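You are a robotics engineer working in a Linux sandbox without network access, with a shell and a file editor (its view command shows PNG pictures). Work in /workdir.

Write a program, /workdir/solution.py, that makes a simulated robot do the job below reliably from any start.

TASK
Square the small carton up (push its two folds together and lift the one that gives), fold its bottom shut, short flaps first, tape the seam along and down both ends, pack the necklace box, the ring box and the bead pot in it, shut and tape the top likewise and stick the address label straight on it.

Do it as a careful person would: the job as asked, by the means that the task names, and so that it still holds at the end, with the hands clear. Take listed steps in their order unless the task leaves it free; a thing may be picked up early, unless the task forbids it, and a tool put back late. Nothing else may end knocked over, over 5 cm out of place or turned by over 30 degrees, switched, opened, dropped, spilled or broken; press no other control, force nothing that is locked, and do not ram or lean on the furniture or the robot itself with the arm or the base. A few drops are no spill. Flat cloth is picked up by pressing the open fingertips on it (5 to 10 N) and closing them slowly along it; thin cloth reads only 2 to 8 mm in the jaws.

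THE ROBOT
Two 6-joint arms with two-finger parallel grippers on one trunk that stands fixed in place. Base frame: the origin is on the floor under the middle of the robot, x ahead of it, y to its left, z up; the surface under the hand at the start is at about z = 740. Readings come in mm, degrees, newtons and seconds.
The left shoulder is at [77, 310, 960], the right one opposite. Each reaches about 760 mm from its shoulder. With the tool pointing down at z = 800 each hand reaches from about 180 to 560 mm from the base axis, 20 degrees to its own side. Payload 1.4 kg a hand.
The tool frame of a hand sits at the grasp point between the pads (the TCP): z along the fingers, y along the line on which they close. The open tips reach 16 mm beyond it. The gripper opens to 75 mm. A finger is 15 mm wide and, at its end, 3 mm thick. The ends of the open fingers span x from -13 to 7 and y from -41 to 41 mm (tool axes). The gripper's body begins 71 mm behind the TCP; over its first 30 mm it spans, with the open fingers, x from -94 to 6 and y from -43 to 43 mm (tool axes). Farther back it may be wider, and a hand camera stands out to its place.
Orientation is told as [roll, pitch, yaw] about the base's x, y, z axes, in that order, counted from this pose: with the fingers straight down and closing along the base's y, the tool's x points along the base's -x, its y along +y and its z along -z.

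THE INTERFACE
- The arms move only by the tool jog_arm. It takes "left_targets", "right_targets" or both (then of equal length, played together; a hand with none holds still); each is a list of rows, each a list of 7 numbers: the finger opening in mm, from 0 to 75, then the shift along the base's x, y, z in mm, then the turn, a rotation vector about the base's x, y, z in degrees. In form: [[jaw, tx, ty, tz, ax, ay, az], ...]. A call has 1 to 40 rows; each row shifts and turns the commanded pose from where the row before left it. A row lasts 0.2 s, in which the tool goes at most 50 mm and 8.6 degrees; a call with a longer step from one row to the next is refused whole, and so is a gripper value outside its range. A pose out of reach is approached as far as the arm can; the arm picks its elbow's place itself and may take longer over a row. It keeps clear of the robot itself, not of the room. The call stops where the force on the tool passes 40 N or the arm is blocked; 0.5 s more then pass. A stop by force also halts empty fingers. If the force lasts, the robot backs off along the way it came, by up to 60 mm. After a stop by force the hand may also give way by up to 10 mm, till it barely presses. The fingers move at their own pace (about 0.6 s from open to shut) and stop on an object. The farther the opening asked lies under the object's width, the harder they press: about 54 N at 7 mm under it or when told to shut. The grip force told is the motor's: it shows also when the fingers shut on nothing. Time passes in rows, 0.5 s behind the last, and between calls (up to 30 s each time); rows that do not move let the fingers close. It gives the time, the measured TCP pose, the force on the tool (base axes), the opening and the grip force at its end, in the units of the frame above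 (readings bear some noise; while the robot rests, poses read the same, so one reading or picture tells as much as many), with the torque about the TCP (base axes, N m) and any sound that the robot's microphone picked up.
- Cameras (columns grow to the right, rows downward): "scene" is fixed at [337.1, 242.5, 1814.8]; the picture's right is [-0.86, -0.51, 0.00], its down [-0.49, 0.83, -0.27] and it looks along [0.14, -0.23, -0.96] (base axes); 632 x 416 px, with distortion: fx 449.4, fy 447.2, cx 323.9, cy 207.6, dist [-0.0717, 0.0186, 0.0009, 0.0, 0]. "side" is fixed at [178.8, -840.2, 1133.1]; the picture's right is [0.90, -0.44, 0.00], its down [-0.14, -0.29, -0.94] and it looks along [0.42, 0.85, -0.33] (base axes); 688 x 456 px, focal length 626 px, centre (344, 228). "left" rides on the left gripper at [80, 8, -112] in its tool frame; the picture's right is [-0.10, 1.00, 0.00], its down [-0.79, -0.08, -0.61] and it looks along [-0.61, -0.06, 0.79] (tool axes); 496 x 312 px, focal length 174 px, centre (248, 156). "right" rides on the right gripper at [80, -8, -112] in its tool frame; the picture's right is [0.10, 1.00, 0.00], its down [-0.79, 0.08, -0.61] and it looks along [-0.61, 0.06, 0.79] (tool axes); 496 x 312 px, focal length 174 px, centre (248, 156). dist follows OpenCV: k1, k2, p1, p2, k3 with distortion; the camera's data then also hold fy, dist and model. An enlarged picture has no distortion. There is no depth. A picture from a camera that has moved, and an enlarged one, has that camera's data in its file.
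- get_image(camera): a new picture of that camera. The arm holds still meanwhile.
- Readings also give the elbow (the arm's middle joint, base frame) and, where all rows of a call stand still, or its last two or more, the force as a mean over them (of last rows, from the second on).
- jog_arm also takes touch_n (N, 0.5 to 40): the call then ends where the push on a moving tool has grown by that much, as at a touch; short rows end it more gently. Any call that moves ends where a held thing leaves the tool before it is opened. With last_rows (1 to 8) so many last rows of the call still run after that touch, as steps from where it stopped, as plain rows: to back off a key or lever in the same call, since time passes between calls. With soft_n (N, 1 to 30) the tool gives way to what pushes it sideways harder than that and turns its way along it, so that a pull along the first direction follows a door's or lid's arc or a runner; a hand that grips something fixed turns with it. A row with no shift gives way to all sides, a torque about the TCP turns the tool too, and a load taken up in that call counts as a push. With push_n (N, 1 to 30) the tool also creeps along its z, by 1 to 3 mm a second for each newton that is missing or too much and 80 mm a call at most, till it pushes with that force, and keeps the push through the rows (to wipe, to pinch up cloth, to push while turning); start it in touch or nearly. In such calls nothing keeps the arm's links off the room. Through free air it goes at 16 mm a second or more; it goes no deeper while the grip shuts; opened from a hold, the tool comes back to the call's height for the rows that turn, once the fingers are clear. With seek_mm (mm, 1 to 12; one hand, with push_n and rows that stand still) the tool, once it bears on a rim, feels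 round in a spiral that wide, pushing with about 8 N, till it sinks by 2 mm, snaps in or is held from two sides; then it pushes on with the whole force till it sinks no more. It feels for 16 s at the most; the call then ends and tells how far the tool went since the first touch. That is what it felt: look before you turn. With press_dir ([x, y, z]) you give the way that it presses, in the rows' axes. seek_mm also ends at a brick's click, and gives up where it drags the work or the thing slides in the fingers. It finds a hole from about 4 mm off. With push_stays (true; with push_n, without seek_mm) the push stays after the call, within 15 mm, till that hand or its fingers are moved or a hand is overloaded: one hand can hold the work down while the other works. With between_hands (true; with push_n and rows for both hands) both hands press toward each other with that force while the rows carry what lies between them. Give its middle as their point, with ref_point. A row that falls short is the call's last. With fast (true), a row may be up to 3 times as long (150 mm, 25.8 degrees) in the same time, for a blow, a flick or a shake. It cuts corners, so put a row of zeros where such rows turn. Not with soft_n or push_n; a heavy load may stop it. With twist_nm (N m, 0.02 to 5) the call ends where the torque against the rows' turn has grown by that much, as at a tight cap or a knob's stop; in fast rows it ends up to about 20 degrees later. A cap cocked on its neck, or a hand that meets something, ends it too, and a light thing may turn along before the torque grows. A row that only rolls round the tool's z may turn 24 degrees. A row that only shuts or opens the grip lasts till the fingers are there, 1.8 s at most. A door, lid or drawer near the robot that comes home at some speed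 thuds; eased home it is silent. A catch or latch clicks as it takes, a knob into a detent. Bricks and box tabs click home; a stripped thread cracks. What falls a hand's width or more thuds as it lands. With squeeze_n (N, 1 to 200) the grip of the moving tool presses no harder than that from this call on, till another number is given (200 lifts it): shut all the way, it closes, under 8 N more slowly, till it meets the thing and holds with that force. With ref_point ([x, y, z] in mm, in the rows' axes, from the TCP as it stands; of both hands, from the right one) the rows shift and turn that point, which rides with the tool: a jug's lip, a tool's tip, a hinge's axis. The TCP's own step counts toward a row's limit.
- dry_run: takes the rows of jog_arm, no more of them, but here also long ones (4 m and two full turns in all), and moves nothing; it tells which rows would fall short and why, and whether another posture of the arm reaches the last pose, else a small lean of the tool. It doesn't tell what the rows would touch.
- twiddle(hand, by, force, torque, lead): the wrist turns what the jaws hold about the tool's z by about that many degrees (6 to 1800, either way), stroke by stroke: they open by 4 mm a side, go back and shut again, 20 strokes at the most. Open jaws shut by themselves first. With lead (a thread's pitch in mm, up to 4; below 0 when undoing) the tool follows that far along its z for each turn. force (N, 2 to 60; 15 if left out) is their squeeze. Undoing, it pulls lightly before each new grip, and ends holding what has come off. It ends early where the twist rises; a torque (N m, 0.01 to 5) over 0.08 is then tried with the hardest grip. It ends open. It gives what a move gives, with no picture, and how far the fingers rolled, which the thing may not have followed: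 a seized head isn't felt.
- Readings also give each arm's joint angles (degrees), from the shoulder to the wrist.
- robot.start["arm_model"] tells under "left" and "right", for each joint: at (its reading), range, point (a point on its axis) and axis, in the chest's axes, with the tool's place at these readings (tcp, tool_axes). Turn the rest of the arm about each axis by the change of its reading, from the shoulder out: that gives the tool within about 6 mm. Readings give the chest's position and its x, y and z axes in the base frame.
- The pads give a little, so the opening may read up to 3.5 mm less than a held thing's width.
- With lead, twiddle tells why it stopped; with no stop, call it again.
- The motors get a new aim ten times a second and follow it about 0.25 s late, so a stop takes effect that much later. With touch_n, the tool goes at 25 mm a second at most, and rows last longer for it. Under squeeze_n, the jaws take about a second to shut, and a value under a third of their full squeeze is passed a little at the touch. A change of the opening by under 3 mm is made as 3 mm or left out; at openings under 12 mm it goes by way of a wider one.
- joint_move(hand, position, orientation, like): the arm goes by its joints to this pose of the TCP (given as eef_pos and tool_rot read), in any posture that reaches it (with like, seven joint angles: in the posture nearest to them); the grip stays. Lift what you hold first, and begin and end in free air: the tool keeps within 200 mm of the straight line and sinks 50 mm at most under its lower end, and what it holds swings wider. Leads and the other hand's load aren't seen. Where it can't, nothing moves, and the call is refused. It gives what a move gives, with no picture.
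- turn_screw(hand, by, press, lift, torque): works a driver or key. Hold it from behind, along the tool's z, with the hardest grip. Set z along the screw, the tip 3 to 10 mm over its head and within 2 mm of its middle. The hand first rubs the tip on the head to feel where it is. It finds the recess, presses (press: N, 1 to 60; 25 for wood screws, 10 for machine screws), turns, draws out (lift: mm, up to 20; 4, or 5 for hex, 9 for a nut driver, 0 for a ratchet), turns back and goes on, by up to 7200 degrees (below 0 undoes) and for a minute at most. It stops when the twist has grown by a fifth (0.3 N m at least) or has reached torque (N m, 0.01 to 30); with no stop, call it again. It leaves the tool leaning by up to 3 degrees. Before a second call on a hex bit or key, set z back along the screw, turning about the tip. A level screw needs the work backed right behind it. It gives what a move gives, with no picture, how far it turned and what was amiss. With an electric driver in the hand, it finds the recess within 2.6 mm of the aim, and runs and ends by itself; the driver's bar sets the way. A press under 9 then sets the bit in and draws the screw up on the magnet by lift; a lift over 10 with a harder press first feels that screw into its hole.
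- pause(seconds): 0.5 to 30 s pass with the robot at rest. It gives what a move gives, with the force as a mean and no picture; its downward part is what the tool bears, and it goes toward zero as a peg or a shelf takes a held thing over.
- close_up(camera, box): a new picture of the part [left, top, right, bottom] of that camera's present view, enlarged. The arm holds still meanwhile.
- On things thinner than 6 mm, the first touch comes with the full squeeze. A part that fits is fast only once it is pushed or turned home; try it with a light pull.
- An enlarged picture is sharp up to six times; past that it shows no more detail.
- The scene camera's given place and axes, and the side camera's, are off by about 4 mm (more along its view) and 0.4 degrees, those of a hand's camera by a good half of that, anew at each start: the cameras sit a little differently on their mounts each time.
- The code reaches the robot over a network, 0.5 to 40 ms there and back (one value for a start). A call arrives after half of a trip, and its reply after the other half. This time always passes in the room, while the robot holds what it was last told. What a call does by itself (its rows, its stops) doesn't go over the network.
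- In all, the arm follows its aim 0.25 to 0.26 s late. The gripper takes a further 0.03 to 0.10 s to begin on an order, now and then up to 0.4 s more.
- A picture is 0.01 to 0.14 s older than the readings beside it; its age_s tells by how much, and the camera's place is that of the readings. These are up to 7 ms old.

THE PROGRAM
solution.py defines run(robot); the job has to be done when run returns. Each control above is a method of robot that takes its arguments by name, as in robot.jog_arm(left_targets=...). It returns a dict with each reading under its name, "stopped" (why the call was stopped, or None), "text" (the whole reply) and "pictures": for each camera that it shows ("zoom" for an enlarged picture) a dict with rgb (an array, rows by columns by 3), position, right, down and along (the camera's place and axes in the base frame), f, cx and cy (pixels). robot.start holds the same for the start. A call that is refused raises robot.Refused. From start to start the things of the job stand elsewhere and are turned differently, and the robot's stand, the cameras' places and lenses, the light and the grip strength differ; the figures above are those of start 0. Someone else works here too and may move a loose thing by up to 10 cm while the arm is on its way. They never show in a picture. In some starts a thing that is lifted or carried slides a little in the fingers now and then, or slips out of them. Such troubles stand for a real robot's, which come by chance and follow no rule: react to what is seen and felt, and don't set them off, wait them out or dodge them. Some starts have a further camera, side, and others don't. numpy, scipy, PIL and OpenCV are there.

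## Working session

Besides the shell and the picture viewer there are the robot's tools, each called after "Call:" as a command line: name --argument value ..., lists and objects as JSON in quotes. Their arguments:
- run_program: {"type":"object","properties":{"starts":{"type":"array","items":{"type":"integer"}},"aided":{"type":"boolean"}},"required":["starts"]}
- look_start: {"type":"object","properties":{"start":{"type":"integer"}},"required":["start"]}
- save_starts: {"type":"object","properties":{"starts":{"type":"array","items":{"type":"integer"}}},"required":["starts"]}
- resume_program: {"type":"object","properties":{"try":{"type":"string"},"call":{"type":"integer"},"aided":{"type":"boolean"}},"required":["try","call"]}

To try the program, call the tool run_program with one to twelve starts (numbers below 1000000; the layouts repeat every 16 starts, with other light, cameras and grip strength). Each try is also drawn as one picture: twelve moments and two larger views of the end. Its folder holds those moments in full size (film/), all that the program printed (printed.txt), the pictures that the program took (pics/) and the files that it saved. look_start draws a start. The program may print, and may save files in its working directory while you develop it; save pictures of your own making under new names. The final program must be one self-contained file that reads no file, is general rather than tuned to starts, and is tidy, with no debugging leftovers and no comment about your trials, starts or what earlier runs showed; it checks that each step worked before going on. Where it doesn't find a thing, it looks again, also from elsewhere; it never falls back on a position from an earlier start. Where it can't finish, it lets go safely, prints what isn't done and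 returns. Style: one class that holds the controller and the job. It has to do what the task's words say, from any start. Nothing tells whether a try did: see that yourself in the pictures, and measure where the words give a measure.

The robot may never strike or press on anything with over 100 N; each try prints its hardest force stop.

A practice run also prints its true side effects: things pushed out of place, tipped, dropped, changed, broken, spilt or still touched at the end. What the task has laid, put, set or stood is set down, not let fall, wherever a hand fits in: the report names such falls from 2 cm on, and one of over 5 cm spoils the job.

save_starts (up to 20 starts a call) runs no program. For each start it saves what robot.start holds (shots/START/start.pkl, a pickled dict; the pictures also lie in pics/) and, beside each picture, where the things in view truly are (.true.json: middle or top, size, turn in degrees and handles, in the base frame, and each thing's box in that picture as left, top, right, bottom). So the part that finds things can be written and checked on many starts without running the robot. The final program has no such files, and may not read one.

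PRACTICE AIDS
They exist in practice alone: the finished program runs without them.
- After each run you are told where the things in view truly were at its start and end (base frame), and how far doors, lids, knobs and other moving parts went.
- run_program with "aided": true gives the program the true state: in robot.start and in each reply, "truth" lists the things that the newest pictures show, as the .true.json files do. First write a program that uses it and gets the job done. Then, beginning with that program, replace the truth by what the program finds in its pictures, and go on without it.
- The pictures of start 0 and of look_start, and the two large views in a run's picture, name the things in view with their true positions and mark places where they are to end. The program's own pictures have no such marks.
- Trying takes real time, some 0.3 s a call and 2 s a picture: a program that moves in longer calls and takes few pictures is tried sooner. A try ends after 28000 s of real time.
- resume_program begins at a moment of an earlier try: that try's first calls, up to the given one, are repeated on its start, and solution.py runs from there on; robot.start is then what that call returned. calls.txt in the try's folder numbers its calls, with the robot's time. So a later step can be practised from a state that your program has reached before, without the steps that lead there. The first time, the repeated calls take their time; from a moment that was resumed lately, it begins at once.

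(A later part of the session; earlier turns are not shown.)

```bash
cd /workdir; cat src/06_things.py src/10_motion.py
```

```text
# -------------------------------------------------------------------- the things
# A thing's pose begins with x, y and yaw; its shape is a list of convex parts.

def placed(parts, x, y, yaw):
    return [part @ turn(Z, yaw).T + vec(x, y, TABLE) for part in parts]


def disc(x, y, radius, heights):
    return np.array([vec(x, y, z) + radius * level(a) for a in range(0, 360, 15) for z in heights])


def rigid(*parts):
    return lambda pose: placed(parts, *pose[:3])


def tipping(axis, *parts):
    """The shape of a thing that may have fallen over about an axis; its pose ends with the angle of that."""
    def shape(pose):
        tipped = [part @ turn(axis, pose[3]).T for part in parts]
        block = around(np.vstack(tipped), 0)
        return placed([part - block.p + Z * block.half for part in tipped], *pose[:3])

    return shape


def size_of(name, pose):
    return np.ptp(np.vstack(KINDS[name].shape((0, 0, 0, *pose[3:]))), axis=0)


def period_of(name, pose):
    return 180 if name in GOODS and pose[3] else KINDS[name].period


def panel(x0, z0, x1, z1, half):
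    return np.vstack([grid((x,), (-half, half), (z - 1.7, z + 1.7)) for x, z in ((x0, z0), (x1, z1))])


def carton(pose):
    """The opened carton: the middle of its walls (x, y, yaw of the seam), its tilt about the seam, how far its walls
    are off square, and how far its flaps are folded in: the upper ones (left, right, near, far), all lower ones."""
    x, y, yaw, tilt, skewed, *upper, lower = pose
    parts = []
    for out, (half, reach, hinge), angle in zip((-X, X, -Y, Y), ((72, 101.7, 47),) * 2 + ((102, 71.7, 50.5),) * 2, upper):
        along = np.cross(Z, out) * half
        for knots in ([(0, -hinge), (0, hinge)], *([(0, end * hinge), (70 * sin(a), end * (hinge + 70 * cos(a)))]
                                                   for end, a in ((1, angle), (-1, lower)))):
            parts.append(np.array([out * (reach - inward) + Z * z for inward, z in knots])[:, None]
                         + grid((-1, 1), (-1.7, 1.7), (-1.2, 1.2)) @ np.array([along, out, Z]))
    form = turn(X, -tilt) @ np.array([[1, -sin(skewed), 0], [0, cos(skewed), 0], [0, 0, 1]])
    parts = np.reshape(parts, (12, 16, 3)) @ form.T
    return placed(parts - Z * parts[..., 2].min(), x, y, yaw)


def carton_edges(view, pose):
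    """The pixels at which a view shows the edges of the standing carton's walls and flaps."""
    sheets = []
    for (wall, upper, lower), angle in zip(np.reshape(carton(pose), (4, 3, 2, 2, 4, 3)).mean(axis=4), pose[5:9]):
        foot = wall[0] if pose[9] else lower[1]
        sheets += [((wall[1, 0], *foot, wall[1, 1]), False), ((upper[0, 0], *upper[1], upper[0, 1]), bool(angle > 25))]
    canvas = np.zeros(view.light.shape, np.uint8)
    for points, closed in sorted(sheets, key=lambda sheet: np.mean(sheet[0], axis=0)[2]):
        outline = np.round((project(view, np.array(points)) - 0.5) * 16).astype(np.int32)
        cv2.fillConvexPoly(canvas, outline, 0, cv2.LINE_8, 4)
        cv2.polylines(canvas, [outline], closed, 1, 3, cv2.LINE_8, 4)
    return canvas > 0


def drum(x, z, radius, ys):
    return disc(x, z, radius, ys)[:, [0, 2, 1]]


# The tape gun's frame lies in the roller: x forward, y along the roller, z up as it is used.
# Its parts from one side to the other: the hub, the loose tape, the roller, the handle, the roll, the hub again and the steel plate.
GUN = (drum(-103.5, 57.3, 37.7, (-27.5,)), np.vstack([grid((x,), (-24, 24), (z,)) for x, z in ((-55, 81), (-12, -6))]),
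       drum(0, 0, 13, (-25, 25)), grid((-293, -164), (-15, 15), (19, 41)), drum(-103.5, 57.3, 54.5, (-27, 24)), drum(-103.5, 57.3, 37.7, (24.5,)),
       np.vstack([grid((x,), (26, 29), zs) for x, zs in ((-183, (20, 70)), (-90, (14, 70)), (8, (-10, 5)))]))


def gun_frame(pose, up=0.0):
    """The frame of the gun that is up above the table; its pose ends with its roll and its pitch, both 0 if it lies on its plate."""
    G = turn(Z, pose[2]) @ turn(Y, pose[4]) @ turn(X, pose[3] - 90)
    return vec(*pose[:2] - G[:2] @ vec(-142, 0, 52), TABLE + up - (np.vstack(GUN) @ G[2]).min()), G


def gun(pose):
    roller, G = gun_frame(pose)
    return [roller + part @ G.T for part in GUN]


def ramp(values, low, high):
    return np.clip((values - low) / (high - low), 0, 1)


def table_colour(view):
    return (np.hypot(view.red, view.yellow) < 0.075) & (np.abs(view.light) < 0.45)


def card_colour(view):
    return ramp(view.yellow, 0.11, 0.18) * ramp(view.red, 0.1, 0.16) * ramp(view.red, 1.0, 0.8)


def label_colour(view):
    white = ramp(view.light, 0.1, 0.22).astype(np.float32)
    return cv2.morphologyEx(white, cv2.MORPH_CLOSE, cv2.getStructuringElement(cv2.MORPH_ELLIPSE, (7, 7)))


def gun_colour(view):
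    """The gun's handle and hub are red, and its tape is brown."""
    return np.maximum(ramp(view.red - np.maximum(view.yellow, 0), 0.2, 0.3), 0.4 * ramp(np.minimum(view.red, view.yellow + 0.05), 0.17, 0.27))


def pot_colour(view):
    """The pot's lid is pale, and the beads in it are pink."""
    pink = view.red - view.yellow
    return (1 - card_colour(view)) * np.maximum.reduce([
        ramp(view.light, 0.25, 0.35), ramp(pink, 0.035, 0.065) * ramp(view.light, -0.8, -0.6), ramp(pink, -0.02, 0.03) * ramp(view.red, 0.1, 0.16)])


# For each thing: its shape, how much a pixel looks like it, after how many degrees it looks the same again,
# the ends of its pose in all the ways that it may rest, and the shades of its parts.
# The flat carton's pose is the middle of the wall that lies on the table, heading for the fold that has to come up.
Kind = namedtuple("Kind", "shape colour period rests shades", defaults=([()], None))
KINDS = {
    "tape gun": Kind(gun, gun_colour, 360, [(0, 0), (180, -5), (90, -6), (-90, -20)], (1, 0.4, 0.4, 1, 0.4, 1, 0)),
    "flat carton": Kind(rigid(panel(-97.5, 1.7, 99, 1.7, 121), panel(99, 1.7, 237, 6.5, 116.5), panel(-97, 5.5, 41, 10.5, 116.5),
                              panel(41, 11, 237.5, 11, 121), panel(-100, 3, 240, 9, 50)), card_colour, 180),
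    "carton": Kind(carton, card_colour, 180),
    "feeder": Kind(rigid(grid((-60, 60), (-60, 60), (0, 73))),
                   lambda view: np.maximum(ramp(view.light, -0.45, -0.65), 0.8 * label_colour(view)), 90),
    "label": Kind(rigid(grid((-45, 45), (-30, 30), (75,))), label_colour, 180),
    "necklace box": Kind(tipping(X, grid((-70, 70), (-22, 22), (0, 26))),
                         lambda view: ramp(view.yellow - view.red, 0.1, 0.18) * ramp(view.yellow, 0.14, 0.22), 180, [(0,), (90,)]),
    "ring box": Kind(tipping(Y, grid((-25, 25), (-25, 25), (0, 36))),
                     lambda view: np.maximum(ramp(view.yellow, -0.06, -0.14) * ramp(view.light, -0.2, -0.4),
                                             ramp(view.light, -0.7, -0.9)), 90, [(0,), (90,)]),
    "bead pot": Kind(tipping(Y, disc(0, 0, 24, (50, 55)), disc(0, 0, 22, (0, 36))), pot_colour, 15, [(0,), (90,)]),
}
# Grips on the gun's handle: the hand's slant, its camera's side (1: towards the roll) and the place along the gun.
TAPING_GRIP = 17, 1, -192
GUN_GRIPS = (25, -1, -208), TAPING_GRIP, (38, -1, -202), (10, -1, -222), (0, 1, -196), (-20, 1, -210)
GUN_ROUTE = vec(440, -440, 90, 0, 22), vec(440, -440, 180, 0, 22)        # its poses while it is turned round for taping
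LABEL_ROOM = grid((-48, 48), (-33, 33), (45, 80))   # what the hands have to keep out of at the label on its feeder
LABEL_HEIGHT = TABLE + 75
FIXED = ("feeder", "label", "tape gun")
# How each of the goods goes into the carton: its place along and across the seam, the side of the hand's camera,
# the hand's tilt and lean, and how deep and how far off its middle it is gripped.
Stow = namedtuple("Stow", "along across side tilt lean depth offset")
GOODS = {"necklace box": Stow(-10, 30, -1, 3, 10, 12, 0), "ring box": Stow(39, -26, 1, 10, -5, 13, 14),
         "bead pot": Stow(-21, -26, -1, 10, -5, 14, 0)}
# The table, the part of it where the instructions stand, and the robot's stand.
ROOM = [Block(vec(1000, 0, 0), np.eye(3), vec(780, 2000, TABLE)), Block(vec(1020, -200, TABLE), np.eye(3), vec(300, 450, 280)),
        Block(vec(0, 0, 460), np.eye(3), vec(110, 400, 480))]
# The upper flaps in the order of folding: where the carton's pose holds their angle, and from which angle on they count as folded.
FLAPS = {"right": (6, 46), "left": (5, 46), "far": (8, 26), "near": (7, 26)}
# Where the carton stands (x, y, the yaw of its seam) to have its bottom and its top folded, to be taped, and to be rolled over.
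FOLDING = vec(465, -175, -54), vec(484, -192, -56)
TAPING = vec(442, -104, -37)
LYING = vec(480, -160, -65)        # where it is best stood up from
ROLLING = vec(432, -192, -54), vec(425, -212, -54), vec(430, -235, -54)
WORK = np.vstack([disc(*place[:2], share * radius, (TABLE + 8,))                  # the part of the table that all this takes
                  for place, radius in ((TAPING, 175), (FOLDING[1], 130), (ROLLING[1], 150)) for share in (0.3, 0.55, 0.8, 1)])
HANDOVER = np.vstack([disc(385, 45, radius, (TABLE + 8,)) for radius in (20, 50, 80, 105)])         # the part that both hands reach


class Packer:
    def __init__(self, robot):
        self.robot = robot
        self.read = dict(robot.start)
        self.scene = robot.start["pictures"]["scene"]
        self.skew = {hand: np.zeros(12) for hand in SIDE}
        self.held = {hand: np.zeros((0, 3)) for hand in SIDE}       # points of what a hand carries, in its frame
        self.poses, self.things = {}, {}                            # what stands on the table, and blocks around it
        self.taken = {}                                             # for a hand: what it carries, from where, and the way there
        self.gun_home = self.grip = self.pinch = None               # where the tape gun lay; how it and the label are held
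        self.rolling = None                                         # the place for rolling the carton over
        self.former = None                                          # the carton's pose before the last step
        self.surveyed, self.seams, self.packed, self.labelled = False, 0, {}, False        # how far the job has got
        self.creased = set()                                        # the flaps that have been bent, each with its end's number
        self.top = None                                             # the table top's outline
        self.tints = {}                                             # the table top's colour in each camera
        self.asked, self.way = {}, {}                               # the pose asked of each arm, and what it is meant to give
        self.adrift = set()                                         # the arms whose asked pose is only roughly known
        for hand in SIDE:
            self.take_over(hand, min(75.0, self.read[hand + "_width"]))

    # ---------------------------------------------------------------- moving

    def call(self, name, **arguments):
        reply = getattr(self.robot, name)(**arguments)
        self.read.update(reply)
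        return reply

    def reading(self, hand):
        turned = Rotation.from_euler("xyz", self.read[hand + "_tool_rot"], degrees=True).as_matrix()
        return np.array(self.read[hand + "_eef_pos"], float), turned @ DOWN

    def place(self, hand, q):
        """Where the tool truly is when the motors read these angles."""
        p, R = chain(hand, q + self.skew[hand][:6])[2:]
        return p + self.skew[hand][6:9], R

    def joints(self, hand, way):
        """The motors' angles that truly bring the tool to a way."""
        return joints_for(hand, way.p - self.skew[hand][6:9], way.R) - self.skew[hand][:6]

    def pose(self, hand):
        return self.place(hand, joints_for(hand, *self.reading(hand)))

    def tip(self, hand, at=TIP):
        p, R = self.pose(hand)
        return p + R @ at

    def width(self, hand):
        return self.read[hand + "_width"]

    def strayed(self, hand):
        """Whether something keeps the hand from its way."""
        return norm(self.pose(hand)[0] - self.way[hand].p) > 35

    def take_over(self, hand, jaw):
        """Go on from where the hand is, as the robot does after a stop."""
        self.asked[hand] = self.reading(hand)
        self.way[hand] = Way(*self.pose(hand), jaw, NONE, NONE)
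        self.adrift.update(SIDE)

    def anchor(self, hand):
        """Rows only shift the asked pose, so name it outright once the hand is in free air again."""
        p, R = self.asked[hand]
        self.call("joint_move", hand=hand, position=p.tolist(), like=list(self.read[hand + "_joint angles"]),
                  orientation=Rotation.from_matrix(R @ DOWN).as_euler("xyz", degrees=True).tolist())
        self.adrift.remove(hand)

    def command(self, hand, way):
        """The pose to ask of the soft arm so that it comes to lie, and to push, as the way says."""
        q = self.joints(hand, way)
        points, hinges, p, _ = chain(hand, q)
        give = np.degrees((np.cross(hinges, p - points) @ way.force / 1000 + hinges @ way.torque) / STIFF)
        q = q + give * LAG / max(norm(chain(hand, q + give)[2] - p), LAG)
        wanted = chain(hand, q)[2]
        low, high = np.maximum(RANGE[:, 0] + 1.5, vec(-180, -180, BEND + 6, -180, -180, -180)), RANGE[:, 1] - 1.5
        for _ in range(3):                  # at a joint's end the others make up for the place
            if (q >= low).all() and (q <= high).all():
                break
            q = np.clip(q, low, high)
            points, hinges, p, _ = chain(hand, q)
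            slopes = np.radians(np.cross(hinges, p - points)).T * ((q > low) & (q < high))
            q = q + np.linalg.solve(slopes.T @ slopes + np.diag([1.0, 1, 1, 4, 4, 4]), slopes.T @ (wanted - p))
        return chain(hand, np.clip(q, low, high))[2:]

    def move(self, left=None, right=None, speed=200.0, spin=40.0, rest=0, **options):
        """Take the hands through their ways together, on straight lines."""
        plans = {hand: [ways] if isinstance(ways, Way) else list(ways)
                 for hand, ways in (("left", left), ("right", right)) if ways is not None}
        stations = {hand: [(self.way[hand], self.asked[hand])] for hand in plans}
        for k in range(max(map(len, plans.values()))):
            legs = {hand: (stations[hand][-1][0], plans[hand][min(k, len(plans[hand]) - 1)]) for hand in plans}
            seconds = max(max(norm(b.p - a.p) / speed, norm(turn_vector(b.R @ a.R.T)) / spin,
                              norm(self.command(hand, b)[0] - self.command(hand, a)[0]) / speed)
                          for hand, (a, b) in legs.items())
            count = max(1, int(np.ceil(seconds / 0.2 - 1e-6)))
            for step in range(1, count + 1):
                self.add_station(stations, {hand: between(*legs[hand], step / count) for hand in plans})
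        for line in stations.values():
            line += line[-1:] * rest
        for first in range(0, len(next(iter(stations.values()))) - 1, 40):
            self.play({hand: line[first:first + 41] for hand, line in stations.items()}, options)

    def go(self, hand, ways, **options):
        self.move(**{hand: ways}, **options)

    def add_station(self, stations, ways):
        """Append one step for each hand, cut into as many rows as the robot's limits ask for."""
        goals = {hand: self.command(hand, way) for hand, way in ways.items()}
        starts = {hand: stations[hand][-1][1] for hand in ways}
        steps = {hand: (goals[hand][0] - starts[hand][0], turn_vector(goals[hand][1] @ starts[hand][1].T)) for hand in ways}
        count = int(max(max(norm(shift) / 49, norm(twist) / 8.5) for shift, twist in steps.values())) + 1
        for hand, (shift, twist) in steps.items():
            p, R = starts[hand]
            stations[hand] += [(ways[hand], (p + shift * k / count, turn(twist, k / count) @ R)) for k in range(1, count + 1)]

    def play(self, stations, options):
        rows = {hand + "_targets": [[float(way.jaw), *map(float, p - p0), *map(float, turn_vector(R @ R0.T))]
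                                    for (_, (p0, R0)), (way, (p, R)) in zip(line, line[1:])]
                for hand, line in stations.items()}
        reply = self.call("jog_arm", **rows, **options)
        short = re.search(r"out of reach[^\n]*?row (\d+)", reply["text"])
        for hand, line in stations.items():
            self.way[hand], self.asked[hand] = line[min(int(short.group(1)), len(line) - 1) if short else -1]
            if reply["stopped"]:
                self.take_over(hand, self.way[hand].jaw)
        if reply["stopped"] or short:
            raise Trouble(f"an arm was stopped ({reply['stopped'] or 'out of reach'})")

    def shifted(self, hand, by=NONE, **changes):
        """The hand's present way, shifted and without its push."""
        return self.way[hand]._replace(**{"p": self.way[hand].p + by, "force": NONE, "torque": NONE, **changes})

    def settle(self, hand, way, at=TIP, within=1.5):
        """Go to a way through free air, and make up for what the joints' friction leaves over."""
        aim = way
        for _ in range(3):
            self.go(hand, aim, speed=100, rest=1)
            miss = way.p + way.R @ at - self.tip(hand, at)
            if norm(miss) < within or norm(miss) > 15:
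                break
            aim = aim._replace(p=aim.p + miss)
        return aim.p - way.p

    # ---------------------------------------------------------------- finding a path

    def hand_points(self, hand, p, R, jaw):
        return np.vstack([p + np.vstack([*hand_parts(jaw), self.held[hand]]) @ R.T, wrist_motor(hand, p, R)])

    def room(self, hand, q, jaw):
        """How far a posture keeps from each obstacle, less the distance that is wanted there."""
        other, way = OTHER[hand], self.way[OTHER[hand]]
        p, R = self.place(hand, q)
        points, theirs = np.vstack([self.hand_points(hand, p, R, jaw), p + TIPS @ R.T]), self.hand_points(other, *way[:3])
        arm, their_arm = spine(hand, q), spine(other, self.joints(other, way))
        return vec(*[min(outside(points, block) - 22, outside(arm[14:], block) - 55)
                     for block in sum(self.things.values(), ROOM)],
                   norm(arm[:, None] - their_arm).min() - 165, norm(points[:, None] - theirs).min() - 40,
                   norm(points[:, None] - their_arm).min() - 70, norm(theirs[:, None] - arm).min() - 70,
                   norm(points[:, None] - arm[:14]).min() - 70, 3 * leeway(hand, q) - 9)

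    def fits(self, hand, way):
        return self.room(hand, self.joints(hand, way), way.jaw).min() > 0

    def others(self, *names):
        return [other for other in self.things if other not in names]

    def gap(self, points, names):
        """How far some points keep from the named things."""
        return min([outside(points, block) for name in names for block in self.things.get(name, ())] + [100])

    def ease(self, hand, ways, names=()):
        """The least leeway of the arm, or the least gap between the hand and the named things, in some ways."""
        return min(min(leeway(hand, self.joints(hand, way)), self.gap(self.hand_points(hand, *way[:3]), names)) for way in ways)

    def reaching(self, hand, points, R):
        """Tool axes that are tilted outwards just enough to reach all of some points with the fingertips."""
        across = np.cross(unit((points[0] - vec(60, 300 * SIDE[hand], 0)) * vec(1, 1, 0)), Z)
        tilted = [turn(across, tilt) @ R for tilt in range(0, 46, 3)]
        return max(tilted, key=lambda R: min(self.ease(hand, [touch(point, R) for point in points]), 7))

    def path(self, hand, goal, upright, via):
        """Ways that lead to a goal around all obstacles: those given, or others that turn the joints evenly."""
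        start = self.way[hand]
        ends = [self.joints(hand, way) for way in (start, goal)]
        if leeway(hand, ends[1]) < 0:
            raise Trouble(f"the {hand} arm can't reach its goal")
        jaw = max(start.jaw, goal.jaw) if not len(self.held[hand]) else self.width(hand)
        least = [np.minimum(self.room(hand, q, jaw), 0) - 3 for q in ends]

        def postures(knots, step):
            return [q for a, b in zip(knots, knots[1:]) for q in np.linspace(a, b, int(np.abs(b - a).max() / step) + 2)[1:]]

        def clear(q, slack):
            R = self.place(hand, q)[1]
            if upright and (R @ start.R.T)[2, 2] < cos(35):
                return False
            wanted = np.minimum(*[np.minimum(low + 0.8 * np.abs(q - end).max(), 0) for low, end in zip(least, ends)])
            wanted[:-1] = np.minimum(wanted[:-1], -slack)
            return (self.room(hand, q, jaw) >= wanted).all()

        def raised(way, height, aside=NONE):
            inward = unit((vec(60, 300 * SIDE[hand], 0) - way.p) * vec(1, 1, 0))
            return self.joints(hand, way._replace(p=way.p + aside + Z * height + inward * 0.4 * max(height - 80, 0)))

        if via and all(clear(self.joints(hand, way), 9) for way in via):
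            return via
        if via: log('via blocked')
        random = np.random.default_rng(0)
        routes = [[]] + [[raised(start, a), raised(goal, b)] for a, b in product((0, 50, 110, 160, 210), repeat=2)]
        routes += [[raised(start, a, 60 * level(bearing)), raised(goal, b, 60 * level(bearing) * (b > 100))]
                   for a, b, bearing in product((80, 160, 220), (0, 50, 160), range(0, 360, 60))]
        routes += [[(ends[0] + ends[1]) / 2 + random.normal(size=6) * vec(15, 25, 25, 30, 25, 10) * (1 + k / 400)] for k in range(600)]
        routes += [[end + random.normal(size=6) * vec(15, 20, 20, 25, 20, 10) for end in ends] for _ in range(900)]
        routes = [[ends[0], *route, ends[1]] for route in routes]
        routes.sort(key=lambda knots: norm(np.diff(knots, axis=0) * vec(2, 2, 2, 1, 1, 0.5)).sum())
        for slack, knots in product((0, 9), routes):
            if all(clear(q, slack) for part in (knots[1:-1], postures(knots, 15), postures(knots, 3)) for q in part):
                places = [self.place(hand, q) for q in postures(knots, 8)]
                return [between(start, goal, (k + 1) / len(places))._replace(p=p, R=R) for k, (p, R) in enumerate(places[:-1])]
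        raise Trouble(f"no free path for the {hand} arm")

    def travel(self, hand, goal, upright=False, via=()):
        """Go to a way through free air; upright keeps the hand's load level."""
        self.go(hand, [*self.path(hand, goal, upright, via), goal], speed=240, spin=42)
        if self.strayed(hand):
            raise Trouble(f"the {hand} hand is caught on something")
        if hand in self.adrift:
            self.anchor(hand)

    def approach(self, left, right):
        """Bring both hands to their ways, one after the other."""
        goals = {"left": left, "right": right}
        first = max(SIDE, key=lambda hand: self.room(hand, self.joints(hand, goals[hand]), goals[hand].jaw)[-6:-2].min())
        if self.room(first, self.joints(first, goals[first]), goals[first].jaw)[-6:-2].min() < -20:
            self.park(OTHER[first])
        for hand in (first, OTHER[first]):
            self.travel(hand, goals[hand])
        self.confirm()

    def park(self, *hands):
        """Take hands out of the work's and the scene camera's way."""
        for hand in hands:
            side = SIDE[hand]
            way = touch(vec(230, 540 * side, 990), turn(Z, 50 * side) @ turn(Y, -20) @ DOWN, 0 if len(self.held[hand]) else 75)
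            if norm(way.p - self.way[hand].p) > 10:
                self.travel(hand, way)
```

```bash
cd /workdir; cat src/20_look.py src/30_goods.py
```

```text
    # ---------------------------------------------------------------- looking

    def view(self, camera, picture):
        """Make a view of a picture: the camera's true place, colours against the table top's, the robot masked."""
        colour = np.log(cv2.GaussianBlur(picture["rgb"].astype(np.float32), (0, 0), 0.7) + 6)
        view = View(np.array(picture["position"]), np.column_stack([picture[key] for key in ("right", "down", "along")]),
                    picture["f"], vec(picture["cx"], picture["cy"]),
                    colour[..., 0] - colour[..., 1], colour[..., 1] - colour[..., 2], colour[..., 1], None)
        if camera in SIDE:
            view = self.mounted(camera, view, self.reading(camera), self.skew[camera])
        parts = []
        for hand in SIDE:
            p, R = self.pose(hand)
            own = hand_parts(self.width(hand))[:3 if hand == camera else 5]
            parts += [p + grown(part, 5 if hand == camera else 10) @ R.T for part in own]
            if hand != camera:
                parts += [point + grid(*[(-50, 50)] * 3) for point in spine(hand, joints_for(hand, p, R))]
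                parts += [grown(wrist_motor(hand, p, R), 12)]
        free = silhouette(view, [part for part in parts if ((part - view.p) @ view.R)[:, 2].min() > 5]) == 0
        top = silhouette(view, [grid((x, x + 50), (y, y + 50), (TABLE,)) for x in range(350, 700, 50) for y in range(-650, 400, 50)
                                if (vec(x, y, TABLE) - view.p) @ view.R[:, 2] > 80]) > 0
        top &= free & (np.abs(view.red) < 0.2) & (np.abs(view.yellow - 0.05) < 0.25) & (view.light > np.log(70))
        if top.mean() > 0.08 or camera not in self.tints:
            self.tints[camera] = [np.median(channel[top if top.any() else free]) for channel in view[4:7]]
        return View(*view[:4], *(channel - tint for channel, tint in zip(view[4:7], self.tints[camera])), free)

    @staticmethod
    def mounted(hand, view, reading, skew):
        """A hand camera's view, moved from its reported place to its true one."""
        p, R = chain(hand, joints_for(hand, *reading) + skew[:6])[2:]
        change = R @ reading[1].T
        return view._replace(p=p + skew[6:9] + R @ skew[9:] + change @ (view.p - reading[0]), R=change @ view.R)

    def look(self, camera):
        return self.view(camera, self.call("get_image", camera=camera)["pictures"][camera])

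    def overview(self, point=None, size=None):
        """An undistorted picture by the scene camera: of all that it sees, or of a stretch around a point."""
        whole = self.scene["rgb"].shape[1::-1]
        box = vec(0, 0, *whole)
        if point is not None:
            local = (point - self.scene["position"]) @ np.column_stack([self.scene[key] for key in ("right", "down", "along")])
            middle = local[:2] / local[2] * self.scene["f"] + (self.scene["cx"], self.scene["cy"])
            half = np.minimum(vec(whole[0] / whole[1], 1) * self.scene["f"] * size / 2 / local[2], box[2:] / 2)
            middle = np.clip(middle, half, whole - half)
            box = np.concatenate([middle - half, middle + half])
        return self.view("scene", self.call("close_up", camera="scene", box=[int(v) for v in box])["pictures"]["zoom"])

    def viewpoints(self, hand, point, distances, heights=(50, 62, 74, 86)):
        """Ways from which the hand's camera sees a point above the fingers, with their joint angles."""
        found = []
        for distance, height, bearing, roll in product(distances, heights, range(0, 360, 20), range(0, 360, 30)):
            towards = level(bearing) * cos(height) - Z * sin(height)
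            R = axes(towards, level(roll) + Z * 0.01) @ turn(Y, 10)
            way = touch(point - towards * distance, R, 75, at=LENS)
            q = self.joints(hand, way)
            if (q > RANGE[:, 0] + 10).all() and (q < RANGE[:, 1] - 10).all() and q[2] > BEND + 25:
                found.append((way, q))
        return found

    def look_at(self, hand, point, distance, wish=lambda way: 0.0, **options):
        """Take a picture of a point with a hand, from the nearest good place."""
        here = self.joints(hand, self.way[hand])
        choices = self.viewpoints(hand, point, (distance, distance * 1.2), **options)
        for way, _ in sorted(choices, key=lambda choice: wish(choice[0]) + 0.3 * norm(choice[1] - here)):
            if self.fits(hand, way):
                self.travel(hand, way)
                return self.look(hand)
        raise Trouble(f"the {hand} hand finds no place to look from")

    def know(self, name, pose):
        """Keep a thing's pose and a block around it; None takes it off the table."""
        self.poses.pop(name, None)
        self.things.pop(name, None)
        if pose is not None:
            parts = placed([LABEL_ROOM], *pose) if name == "label" else KINDS[name].shape(pose)
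            parts = parts[2:5] if name == "tape gun" else [np.vstack(parts)]
            self.poses[name], self.things[name] = vec(*pose), [around(part, pose[2]) for part in parts]

    def sight(self, view, name, but=()):
        """A view with the mask of a thing's colour, and where neither the robot nor another thing interferes."""
        others = [grown(part, 4)
                  for other, pose in self.poses.items() if other not in (name, *but) for part in KINDS[other].shape(pose)]
        if name == "carton" and self.packed:
            others += placed([grid((-88, 88), (-58, 58), (0, 62))], *self.poses["carton"][:3])
        known = view.free & (silhouette(view, [part for part in others if ((part - view.p) @ view.R[:, 2]).min() > 5]) == 0)
        if name in ("bead pot", "ring box", "feeder", "carton"):
            known &= silhouette(view, self.patches(view, limit=1000 if name == "feeder" else 720)) > 0
        return view, KINDS[name].colour(view), known

    def patches(self, view, near=None, within=None, limit=1000):
        """Squares that cover the table top, or its part near a point, in front of a camera."""
        middles = grid(np.arange(200, limit, 20), np.arange(-900, 800, 20), (TABLE,))
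        middles = middles[(middles - view.p) @ view.R[:, 2] > 40]
        if near is not None:
            middles = middles[norm(middles[:, :2] - near[:2]) < within]
        return [middle + grid((-10, 10), (-10, 10), (0,)) for middle in middles if self.inland(middle) > 10]

    def inland(self, point):
        """How far a point lies inside the table top's outline."""
        return cv2.pointPolygonTest(self.top, (float(point[0]), float(point[1])), True)

    def find_table(self, *views):
        sheet = np.stack(np.meshgrid(np.arange(0, 1300, 4.0), np.arange(-1100, 1000, 4.0), TABLE), axis=-1)[:, :, 0]
        plain = np.any([(sample(view, table_colour(view) & view.free, sheet) > 0.5) & (norm(sheet - view.p) < 2 * (view.p[2] - TABLE))
                        for view in views], axis=0)
        plain = cv2.morphologyEx(plain.astype(np.uint8), cv2.MORPH_OPEN, np.ones((5, 5)))
        _, regions, stats, _ = cv2.connectedComponentsWithStats(plain)
        if len(stats) < 2:
            raise Trouble("the table isn't seen")
        self.top = cv2.convexHull(sheet[regions == 1 + stats[1:, cv2.CC_STAT_AREA].argmax()][:, :2].astype(np.float32))

    def locate(self, name, views, guess, within=0, spread=(12, 12, 6), turns=None, but=()):
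        """A thing's pose in some views, looked for within a distance of a guess; and how badly it matches."""
        kind = KINDS[name]
        sights = [self.sight(view, name, but) for view in views]
        if within:
            turns = period_of(name, guess) / 2 if turns is None else turns
            region = self.patches(views[0], vec(*guess), within)
            guess = search(sights[0], kind.shape, guess, guess[2] + np.arange(-turns, turns + 1, 7.5), region, kind.shades)
        pose, _, misfit = fit(sights, kind.shape, guess, spread, shades=kind.shades)
        if name == "tape gun":              # the roll alone doesn't tell how the gun is turned
            (roller, G), (view, mask, known) = gun_frame(pose), sights[0]
            handle = sample(view, mask * known, roller + grid(range(-285, -184, 10), (0,), (30,))[None] @ G.T)
            misfit = max(misfit, 0.55 * ((handle > 0.7).sum() < 3))
        return pose, misfit

    def spot(self, name, view, guess, within):
        """Locate a thing in a view, whichever way up it is."""
        found = []
        for rest, reach in product(sorted(KINDS[name].rests, key=lambda rest: rest != tuple(guess[3:])), (0, within)):
            pose, misfit = self.locate(name, [view], (*guess[:3], *rest), reach, but=("flat carton",) * (name in GOODS))
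            found.append((pose, misfit + 0.04 * any(rest)))
            if misfit < 0.12:
                break
        return min(found, key=lambda each: each[1])

    def hunt(self, name, guess=(450, -100, 0), gone=False):
        """Find a thing anywhere on the table: with the scene camera, or else with the hands' cameras.

        If it has been seen to be gone from the guess, the scene camera isn't believed to see it there."""
        self.know(name, None)
        pose, misfit = self.spot(name, self.overview(), guess, 1500)
        misfit += gone and norm(pose[:2] - guess[:2]) < 20
        likely = vec(*(pose if misfit < 0.6 else guess)[:2])
        places = sorted([likely, *product((400, 580), range(-560, 400, 180))], key=lambda place: norm(place - likely))
        while misfit > 0.4 and places:
            place = vec(*places.pop(0), TABLE)
            hand = "left" if place[1] > -100 else "right"
            self.park(OTHER[hand])
            pose, misfit = self.spot(name, self.look_at(hand, place, 300), [*place[:2], guess[2]], 200)
        if misfit > 0.4:
            raise Trouble(f"the {name} isn't found")
        self.know(name, pose)
        return pose

    def is_there(self, hand, name, within):
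        """Measure a thing under a hand with its camera; tells whether it is about where it was thought to be."""
        before = self.poses[name]
        pose, misfit = self.spot(name, self.look(hand), before, 130); log('seen', name, pose, misfit)
        if misfit > (0.5 if norm((pose - before)[:2]) < 12 else 0.35):
            self.go(hand, self.shifted(hand, Z * 50))
            self.park(hand)
            self.hunt(name, before, gone=True)
            return False
        period = period_of(name, pose)
        pose[2] = nearest(pose[2], before[2], period) if period > 45 else before[2]
        self.know(name, pose)
        return norm(pose - before) < within

    def confirm(self, view=None):
        """Make sure that the carton still stands where it was measured, as far as the arms let it be seen."""
        name = "carton" if "carton" in self.poses else "flat carton"
        middle = self.things[name][0].p
        view, card, known = self.sight(view or self.overview(middle, 620), "carton", but=("flat carton",))
        cover = silhouette(view, KINDS[name].shape(self.poses[name])) > 0
        pixel = norm(middle - view.p) / view.f
        close = cv2.blur(cover.astype(np.float32), (int(120 / pixel),) * 2) > 0.01
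        loads = [grown(self.way[hand].p + load @ self.way[hand].R.T, 10) for hand, load in self.held.items() if len(load)]
        wrong = known & close & (silhouette(view, loads) == 0) & np.where(cover, table_colour(view), card > 0.5)
        wrong = cv2.morphologyEx(wrong.astype(np.uint8), cv2.MORPH_OPEN, np.ones((int(12 / pixel),) * 2)); log('confirm', round(wrong.sum() * pixel ** 2))
        if wrong.sum() * pixel ** 2 > 900:
            raise Trouble("the carton has been moved")

    def survey(self):
        """Find the table and all things on it, and learn where the hands truly are."""
        self.things["unknown"] = [Block(vec(520, 0, TABLE), np.eye(3), vec(280, 900, 75))]
        self.park(*sorted(SIDE, key=lambda hand: -SIDE[hand] * self.way[hand].p[1]))
        view = self.overview()
        self.find_table(view)
        missing = []
        for name in ("tape gun", "flat carton", "feeder", *GOODS):
            pose, misfit = self.locate(name, [view], (500, -100, 0, *KINDS[name].rests[0]), 1500)
            if misfit < 0.4:
                self.know(name, pose)
            else:
                missing.append(name)
        if "flat carton" in missing:
            missing.remove("flat carton")
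            self.hunt("flat carton")
        self.measure_flat()
        if not missing:
            del self.things["unknown"]
        for hand in SIDE:
            self.calibrate(hand)
        self.find_table(view, *map(self.look, SIDE))
        for name in missing:
            self.hunt(name)
        self.find_label()
        self.things.pop("unknown", None)
        sweep = grid(np.linspace(-106, 106, 9), np.linspace(-75, 150, 8), (50,))
        self.rolling = max(ROLLING, key=lambda place: min(self.gap(placed([sweep], *place)[0], FIXED), 45))
        self.surveyed = True

    def measure_flat(self):
        """Measure the flat carton; the slots between its upper flaps tell which end is which."""
        x, y, yaw = self.poses["flat carton"]
        view = self.overview(vec(x, y, TABLE) + 70 * level(yaw), 520)
        pose, misfit = self.locate("flat carton", [view], (x, y, yaw), 130, turns=30)
        if misfit > 0.15:
            pose = self.hunt("flat carton", (x, y, yaw))
            view = self.overview(vec(*pose[:2], TABLE) + 70 * level(pose[2]), 520)
        ends = [pose, vec(*pose[:2] + 140 * level(pose[2])[:2], pose[2] + 180)]
        slots = grid(np.arange(33, 48), (-105, -90, -75, 75, 90, 105), (12,))
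        dark = [sample(view, view.light, placed([slots], *end)[0].reshape(-1, 6, 3)).min(axis=0).mean() for end in ends]
        pose = self.locate("flat carton", [view], ends[int(np.argmin(dark))])[0]
        self.know("flat carton", (*pose[:2], nearest(pose[2], -80)))

    def calibrate(self, hand):
        """Learn how the arm differs from its readings, from pictures of the flat carton in many postures."""
        for _ in range(3):
            pose = self.poses["flat carton"]
            choices = self.viewpoints(hand, vec(*pose[:2], TABLE) + 70 * level(pose[2]), (290, 350, 410), (38, 50, 62, 74, 86))
            choices = [choice for choice in choices if self.fits(hand, choice[0])]
            chosen, shots = [], []
            for _ in range(min(7, len(choices))):
                chosen.append(max(choices, key=lambda choice: min(
                    [norm((choice[1] - q) * vec(0.5, 1, 1, 1, 1.5, 0.6)) for _, q in chosen] or [-abs(choice[1][5])])))
            for way, _ in sorted(chosen, key=lambda choice: choice[1][5]):
                self.travel(hand, way)
                shots.append((self.look(hand), self.reading(hand)))
            self.park(hand)
            self.measure_flat()
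            skew, agreeing = self.skew_from(hand, shots)
            if agreeing >= 4 and norm(self.poses["flat carton"] - pose) < 3:
                self.skew[hand] = skew
                self.way[hand] = Way(*self.place(hand, joints_for(hand, *self.asked[hand])), 75, NONE, NONE)
                return
        raise Trouble(f"the {hand} arm can't be calibrated")

    def skew_from(self, hand, shots):
        """The skew that explains pictures of the flat carton, and how many of them agree with it."""
        parts = KINDS["flat carton"].shape(self.poses["flat carton"])

        def misses(skew):
            out = [skew / SKEW_SPREAD]
            for (view, reading), seen, weight in matches:
                true = self.mounted(hand, view, reading, skew)
                out.append(0.3 * weight @ np.concatenate([true.p - seen.p, turn_vector(true.R @ seen.R.T)]))
            return np.concatenate(out)

        skew = np.zeros(12)
        for blurs, spread, limit in (((10, 7, 4, 2), 1.0, 0.1), ((7, 4, 2), 0.6, 0.06), ((4, 2, 1, 1), 0.6, 0.03)):
            matches = []
            for shot in shots:
                view = self.mounted(hand, *shot, skew)
                change, information, misfit = fit([self.sight(view, "flat carton")], lambda _: parts, np.zeros(6),
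                                                  vec(12, 12, 12, 3, 3, 3) * spread, blurs, nudged)
                if misfit < limit:
                    matches.append((shot, nudged(view, change), np.linalg.cholesky(information).T))
            skew = least_squares(misses, skew, loss="cauchy", f_scale=1.5).x
        return skew, int((norm(misses(skew)[12:].reshape(-1, 6)) < 4).sum())

    # ---------------------------------------------------------------- handling the goods

    def grips(self, hand, name, pose, depth, tilts=range(-40, 41, 8), offsets=(0,)):
        """The ways to grip one of the goods, the best first, each with how much room it leaves."""
        _, width, height = size_of(name, pose)
        depth = 28 if pose[3] else min(depth, height - 7)
        others = self.others(name, "flat carton" * bool(pose[3]))
        found = []
        for yaw, tilt, offset in product(pose[2] + np.arange(0, 360, period_of(name, pose)), tilts, offsets):
            point = vec(*pose[:2], TABLE + height - depth) - level(yaw) * offset * (not pose[3])
            way = touch(point, grasp_axes(level(yaw), tilt), width + 20)
            ways = [way._replace(p=way.p + Z * up) for up in (0, 30, 70)]
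            free = min(self.ease(hand, ways, others), min(self.hand_points(hand, *way[:3])[:, 2]) - TABLE + 2)
            found.append((min(free, 6) + 0.2 * min(self.ease(hand, ways), 20) - 0.03 * abs(tilt) - 0.08 * abs(offset), free, way))
        return [grip[1:] for grip in sorted(found, key=lambda grip: -grip[0])]

    def pick(self, hand, name, plan):
        """Grip a thing where it is seen; plan(pose) gives the way of the grip and what is to follow."""
        for attempt in range(6):
            planned = self.poses[name]
            way, sequel = plan(planned)
            self.travel(hand, way._replace(p=way.p + Z * 70, jaw=75))
            if not self.is_there(hand, name, 7 + 3 * attempt):
                continue
            pose = self.poses[name]
            way = carried(way, planned, pose)
            self.go(hand, way._replace(p=way.p + Z * 55))
            miss = self.settle(hand, way._replace(p=way.p + Z * 40))
            if not self.is_there(hand, name, 12):
                continue
            self.go(hand, way._replace(p=way.p + miss), speed=80, rest=1)
            self.go(hand, self.shifted(hand, jaw=0), rest=5, squeeze_n=15)
            if name == "tape gun":
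                self.go(hand, self.shifted(hand), rest=3, squeeze_n=200)
            if np.abs(self.width(hand) + 1 - (vec(22, 31) if name == "tape gun" else size_of(name, pose))).min() < 4:
                self.take(hand, name, pose)
                return sequel
            self.let_go(hand, 75)
            self.go(hand, self.shifted(hand, Z * 70))
        raise Trouble(f"the {name} can't be gripped")

    def take(self, hand, name, pose):
        """Note that a hand holds a thing that it has gripped on the table."""
        p, R = self.pose(hand)
        self.know(name, pose)
        self.held[hand] = (np.vstack([corners(block) for block in self.things[name]]) - p) @ R
        self.taken[hand] = name, pose, self.way[hand]
        self.know(name, None)

    def shift(self, name, spots):
        """Carry one of the goods to the first spot, of those that spots(pose) gives, that suits."""
        others = self.others(name)

        def plan(hand, pose):
            grips, goals = self.grips(hand, name, pose, 22, offsets=(0, 30, -30)[:3 if name == "necklace box" else 1]), spots(pose)
            for need, (free, grip) in product((5, 1), grips[:6]):
                for goal in goals if free >= need else ():
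                    way = carried(grip, pose, goal)._replace(jaw=grip.jaw - 4)
                    if self.ease(hand, [way, way._replace(p=way.p + Z * 70)], others) > need:
                        return grip, (goal, way._replace(jaw=0))
            raise Trouble(f"there is no way to move the {name}")

        hand = max(SIDE, key=lambda hand: min(self.grips(hand, name, self.poses[name], 19)[0][0], 6 if hand == "left" else 5))
        self.park(OTHER[hand])
        goal, way = self.pick(hand, name, partial(plan, hand))
        self.go(hand, self.shifted(hand, Z * 12), speed=60)
        self.set_down(hand, name, goal, way)

    def set_down(self, hand, name, pose, way):
        self.travel(hand, way._replace(p=way.p + Z * 14), upright=True)
        self.go(hand, way._replace(p=way.p + self.settle(hand, way._replace(p=way.p + Z * 8)), force=-Z), speed=30, rest=1)
        self.let_go(hand, min(self.width(hand) + 17, 75))
        self.know(name, pose)
        self.go(hand, self.shifted(hand, Z * 70))

    def let_go(self, hand, jaw):
        self.go(hand, self.shifted(hand, jaw=jaw), rest=3, squeeze_n=200)
        self.held[hand] = np.zeros((0, 3))
        self.taken.pop(hand, None)

    def vacant(self, name, pose, margin):
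        """Whether a thing would stand well on the table and apart from all other things."""
        block = around(np.vstack(KINDS[name].shape(pose)), pose[2])
        points = block.p + grid(np.linspace(-1, 1, 7), (-1, 0, 1), (-1,)) * block.half @ block.R.T + Z * 4
        return min(map(self.inland, points)) > 12 and self.gap(points, self.others(name)) > margin

    def shared_spots(self, name, pose):
        """Free spots that both hands reach."""
        goals = [vec(*goal, pose[3]) for goal in grid(range(300, 481, 20), range(-20, 121, 20), pose[2] + np.arange(-90, 91, 30))]
        goals.sort(key=lambda goal: norm((goal[:3] - (380, 35, pose[2])) * vec(1, 1, 0.2)))
        return [goal for goal in goals if self.vacant(name, goal, 25)]

    @staticmethod
    def in_zone(zone, name, pose):
        return outside(zone, around(np.vstack(KINDS[name].shape(pose)), pose[2])) < 25

    def in_the_way(self, zone, but=None):
        """Those of the goods that stand close to some points on the table."""
        return [name for name in GOODS if name != but and name in self.poses and self.in_zone(zone, name, self.poses[name])]

    def clear_away(self, zone, but=None):
        """Put the goods aside that are in the way; what the left hand doesn't reach, the right one brings nearer to it."""
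        wide = grown(zone, 6)
        for _ in range(7):
            if not self.in_the_way(zone, but):
                return
            name = max(self.in_the_way(zone, but), key=lambda name: self.grips("left", name, self.poses[name], 19)[0][0])

            def spots(pose):
                goals = [vec(*goal, pose[3]) for goal in grid(range(300, 560, 20), range(100, 460, 20), pose[2] + vec(0, -45, 45))]
                goals.sort(key=lambda goal: norm((goal - pose)[:3] * vec(1, 1, 0.3)) + 0.5 * norm(goal[:2] - (330, 120)))
                goals = [goal for goal in goals if self.vacant(name, goal, 15) and not self.in_zone(wide, name, goal)]
                goals.sort(key=lambda goal: not self.vacant(name, goal, 32))
                return goals + self.shared_spots(name, pose)

            self.shift(name, spots)
        raise Trouble("the goods can't be put aside")
```

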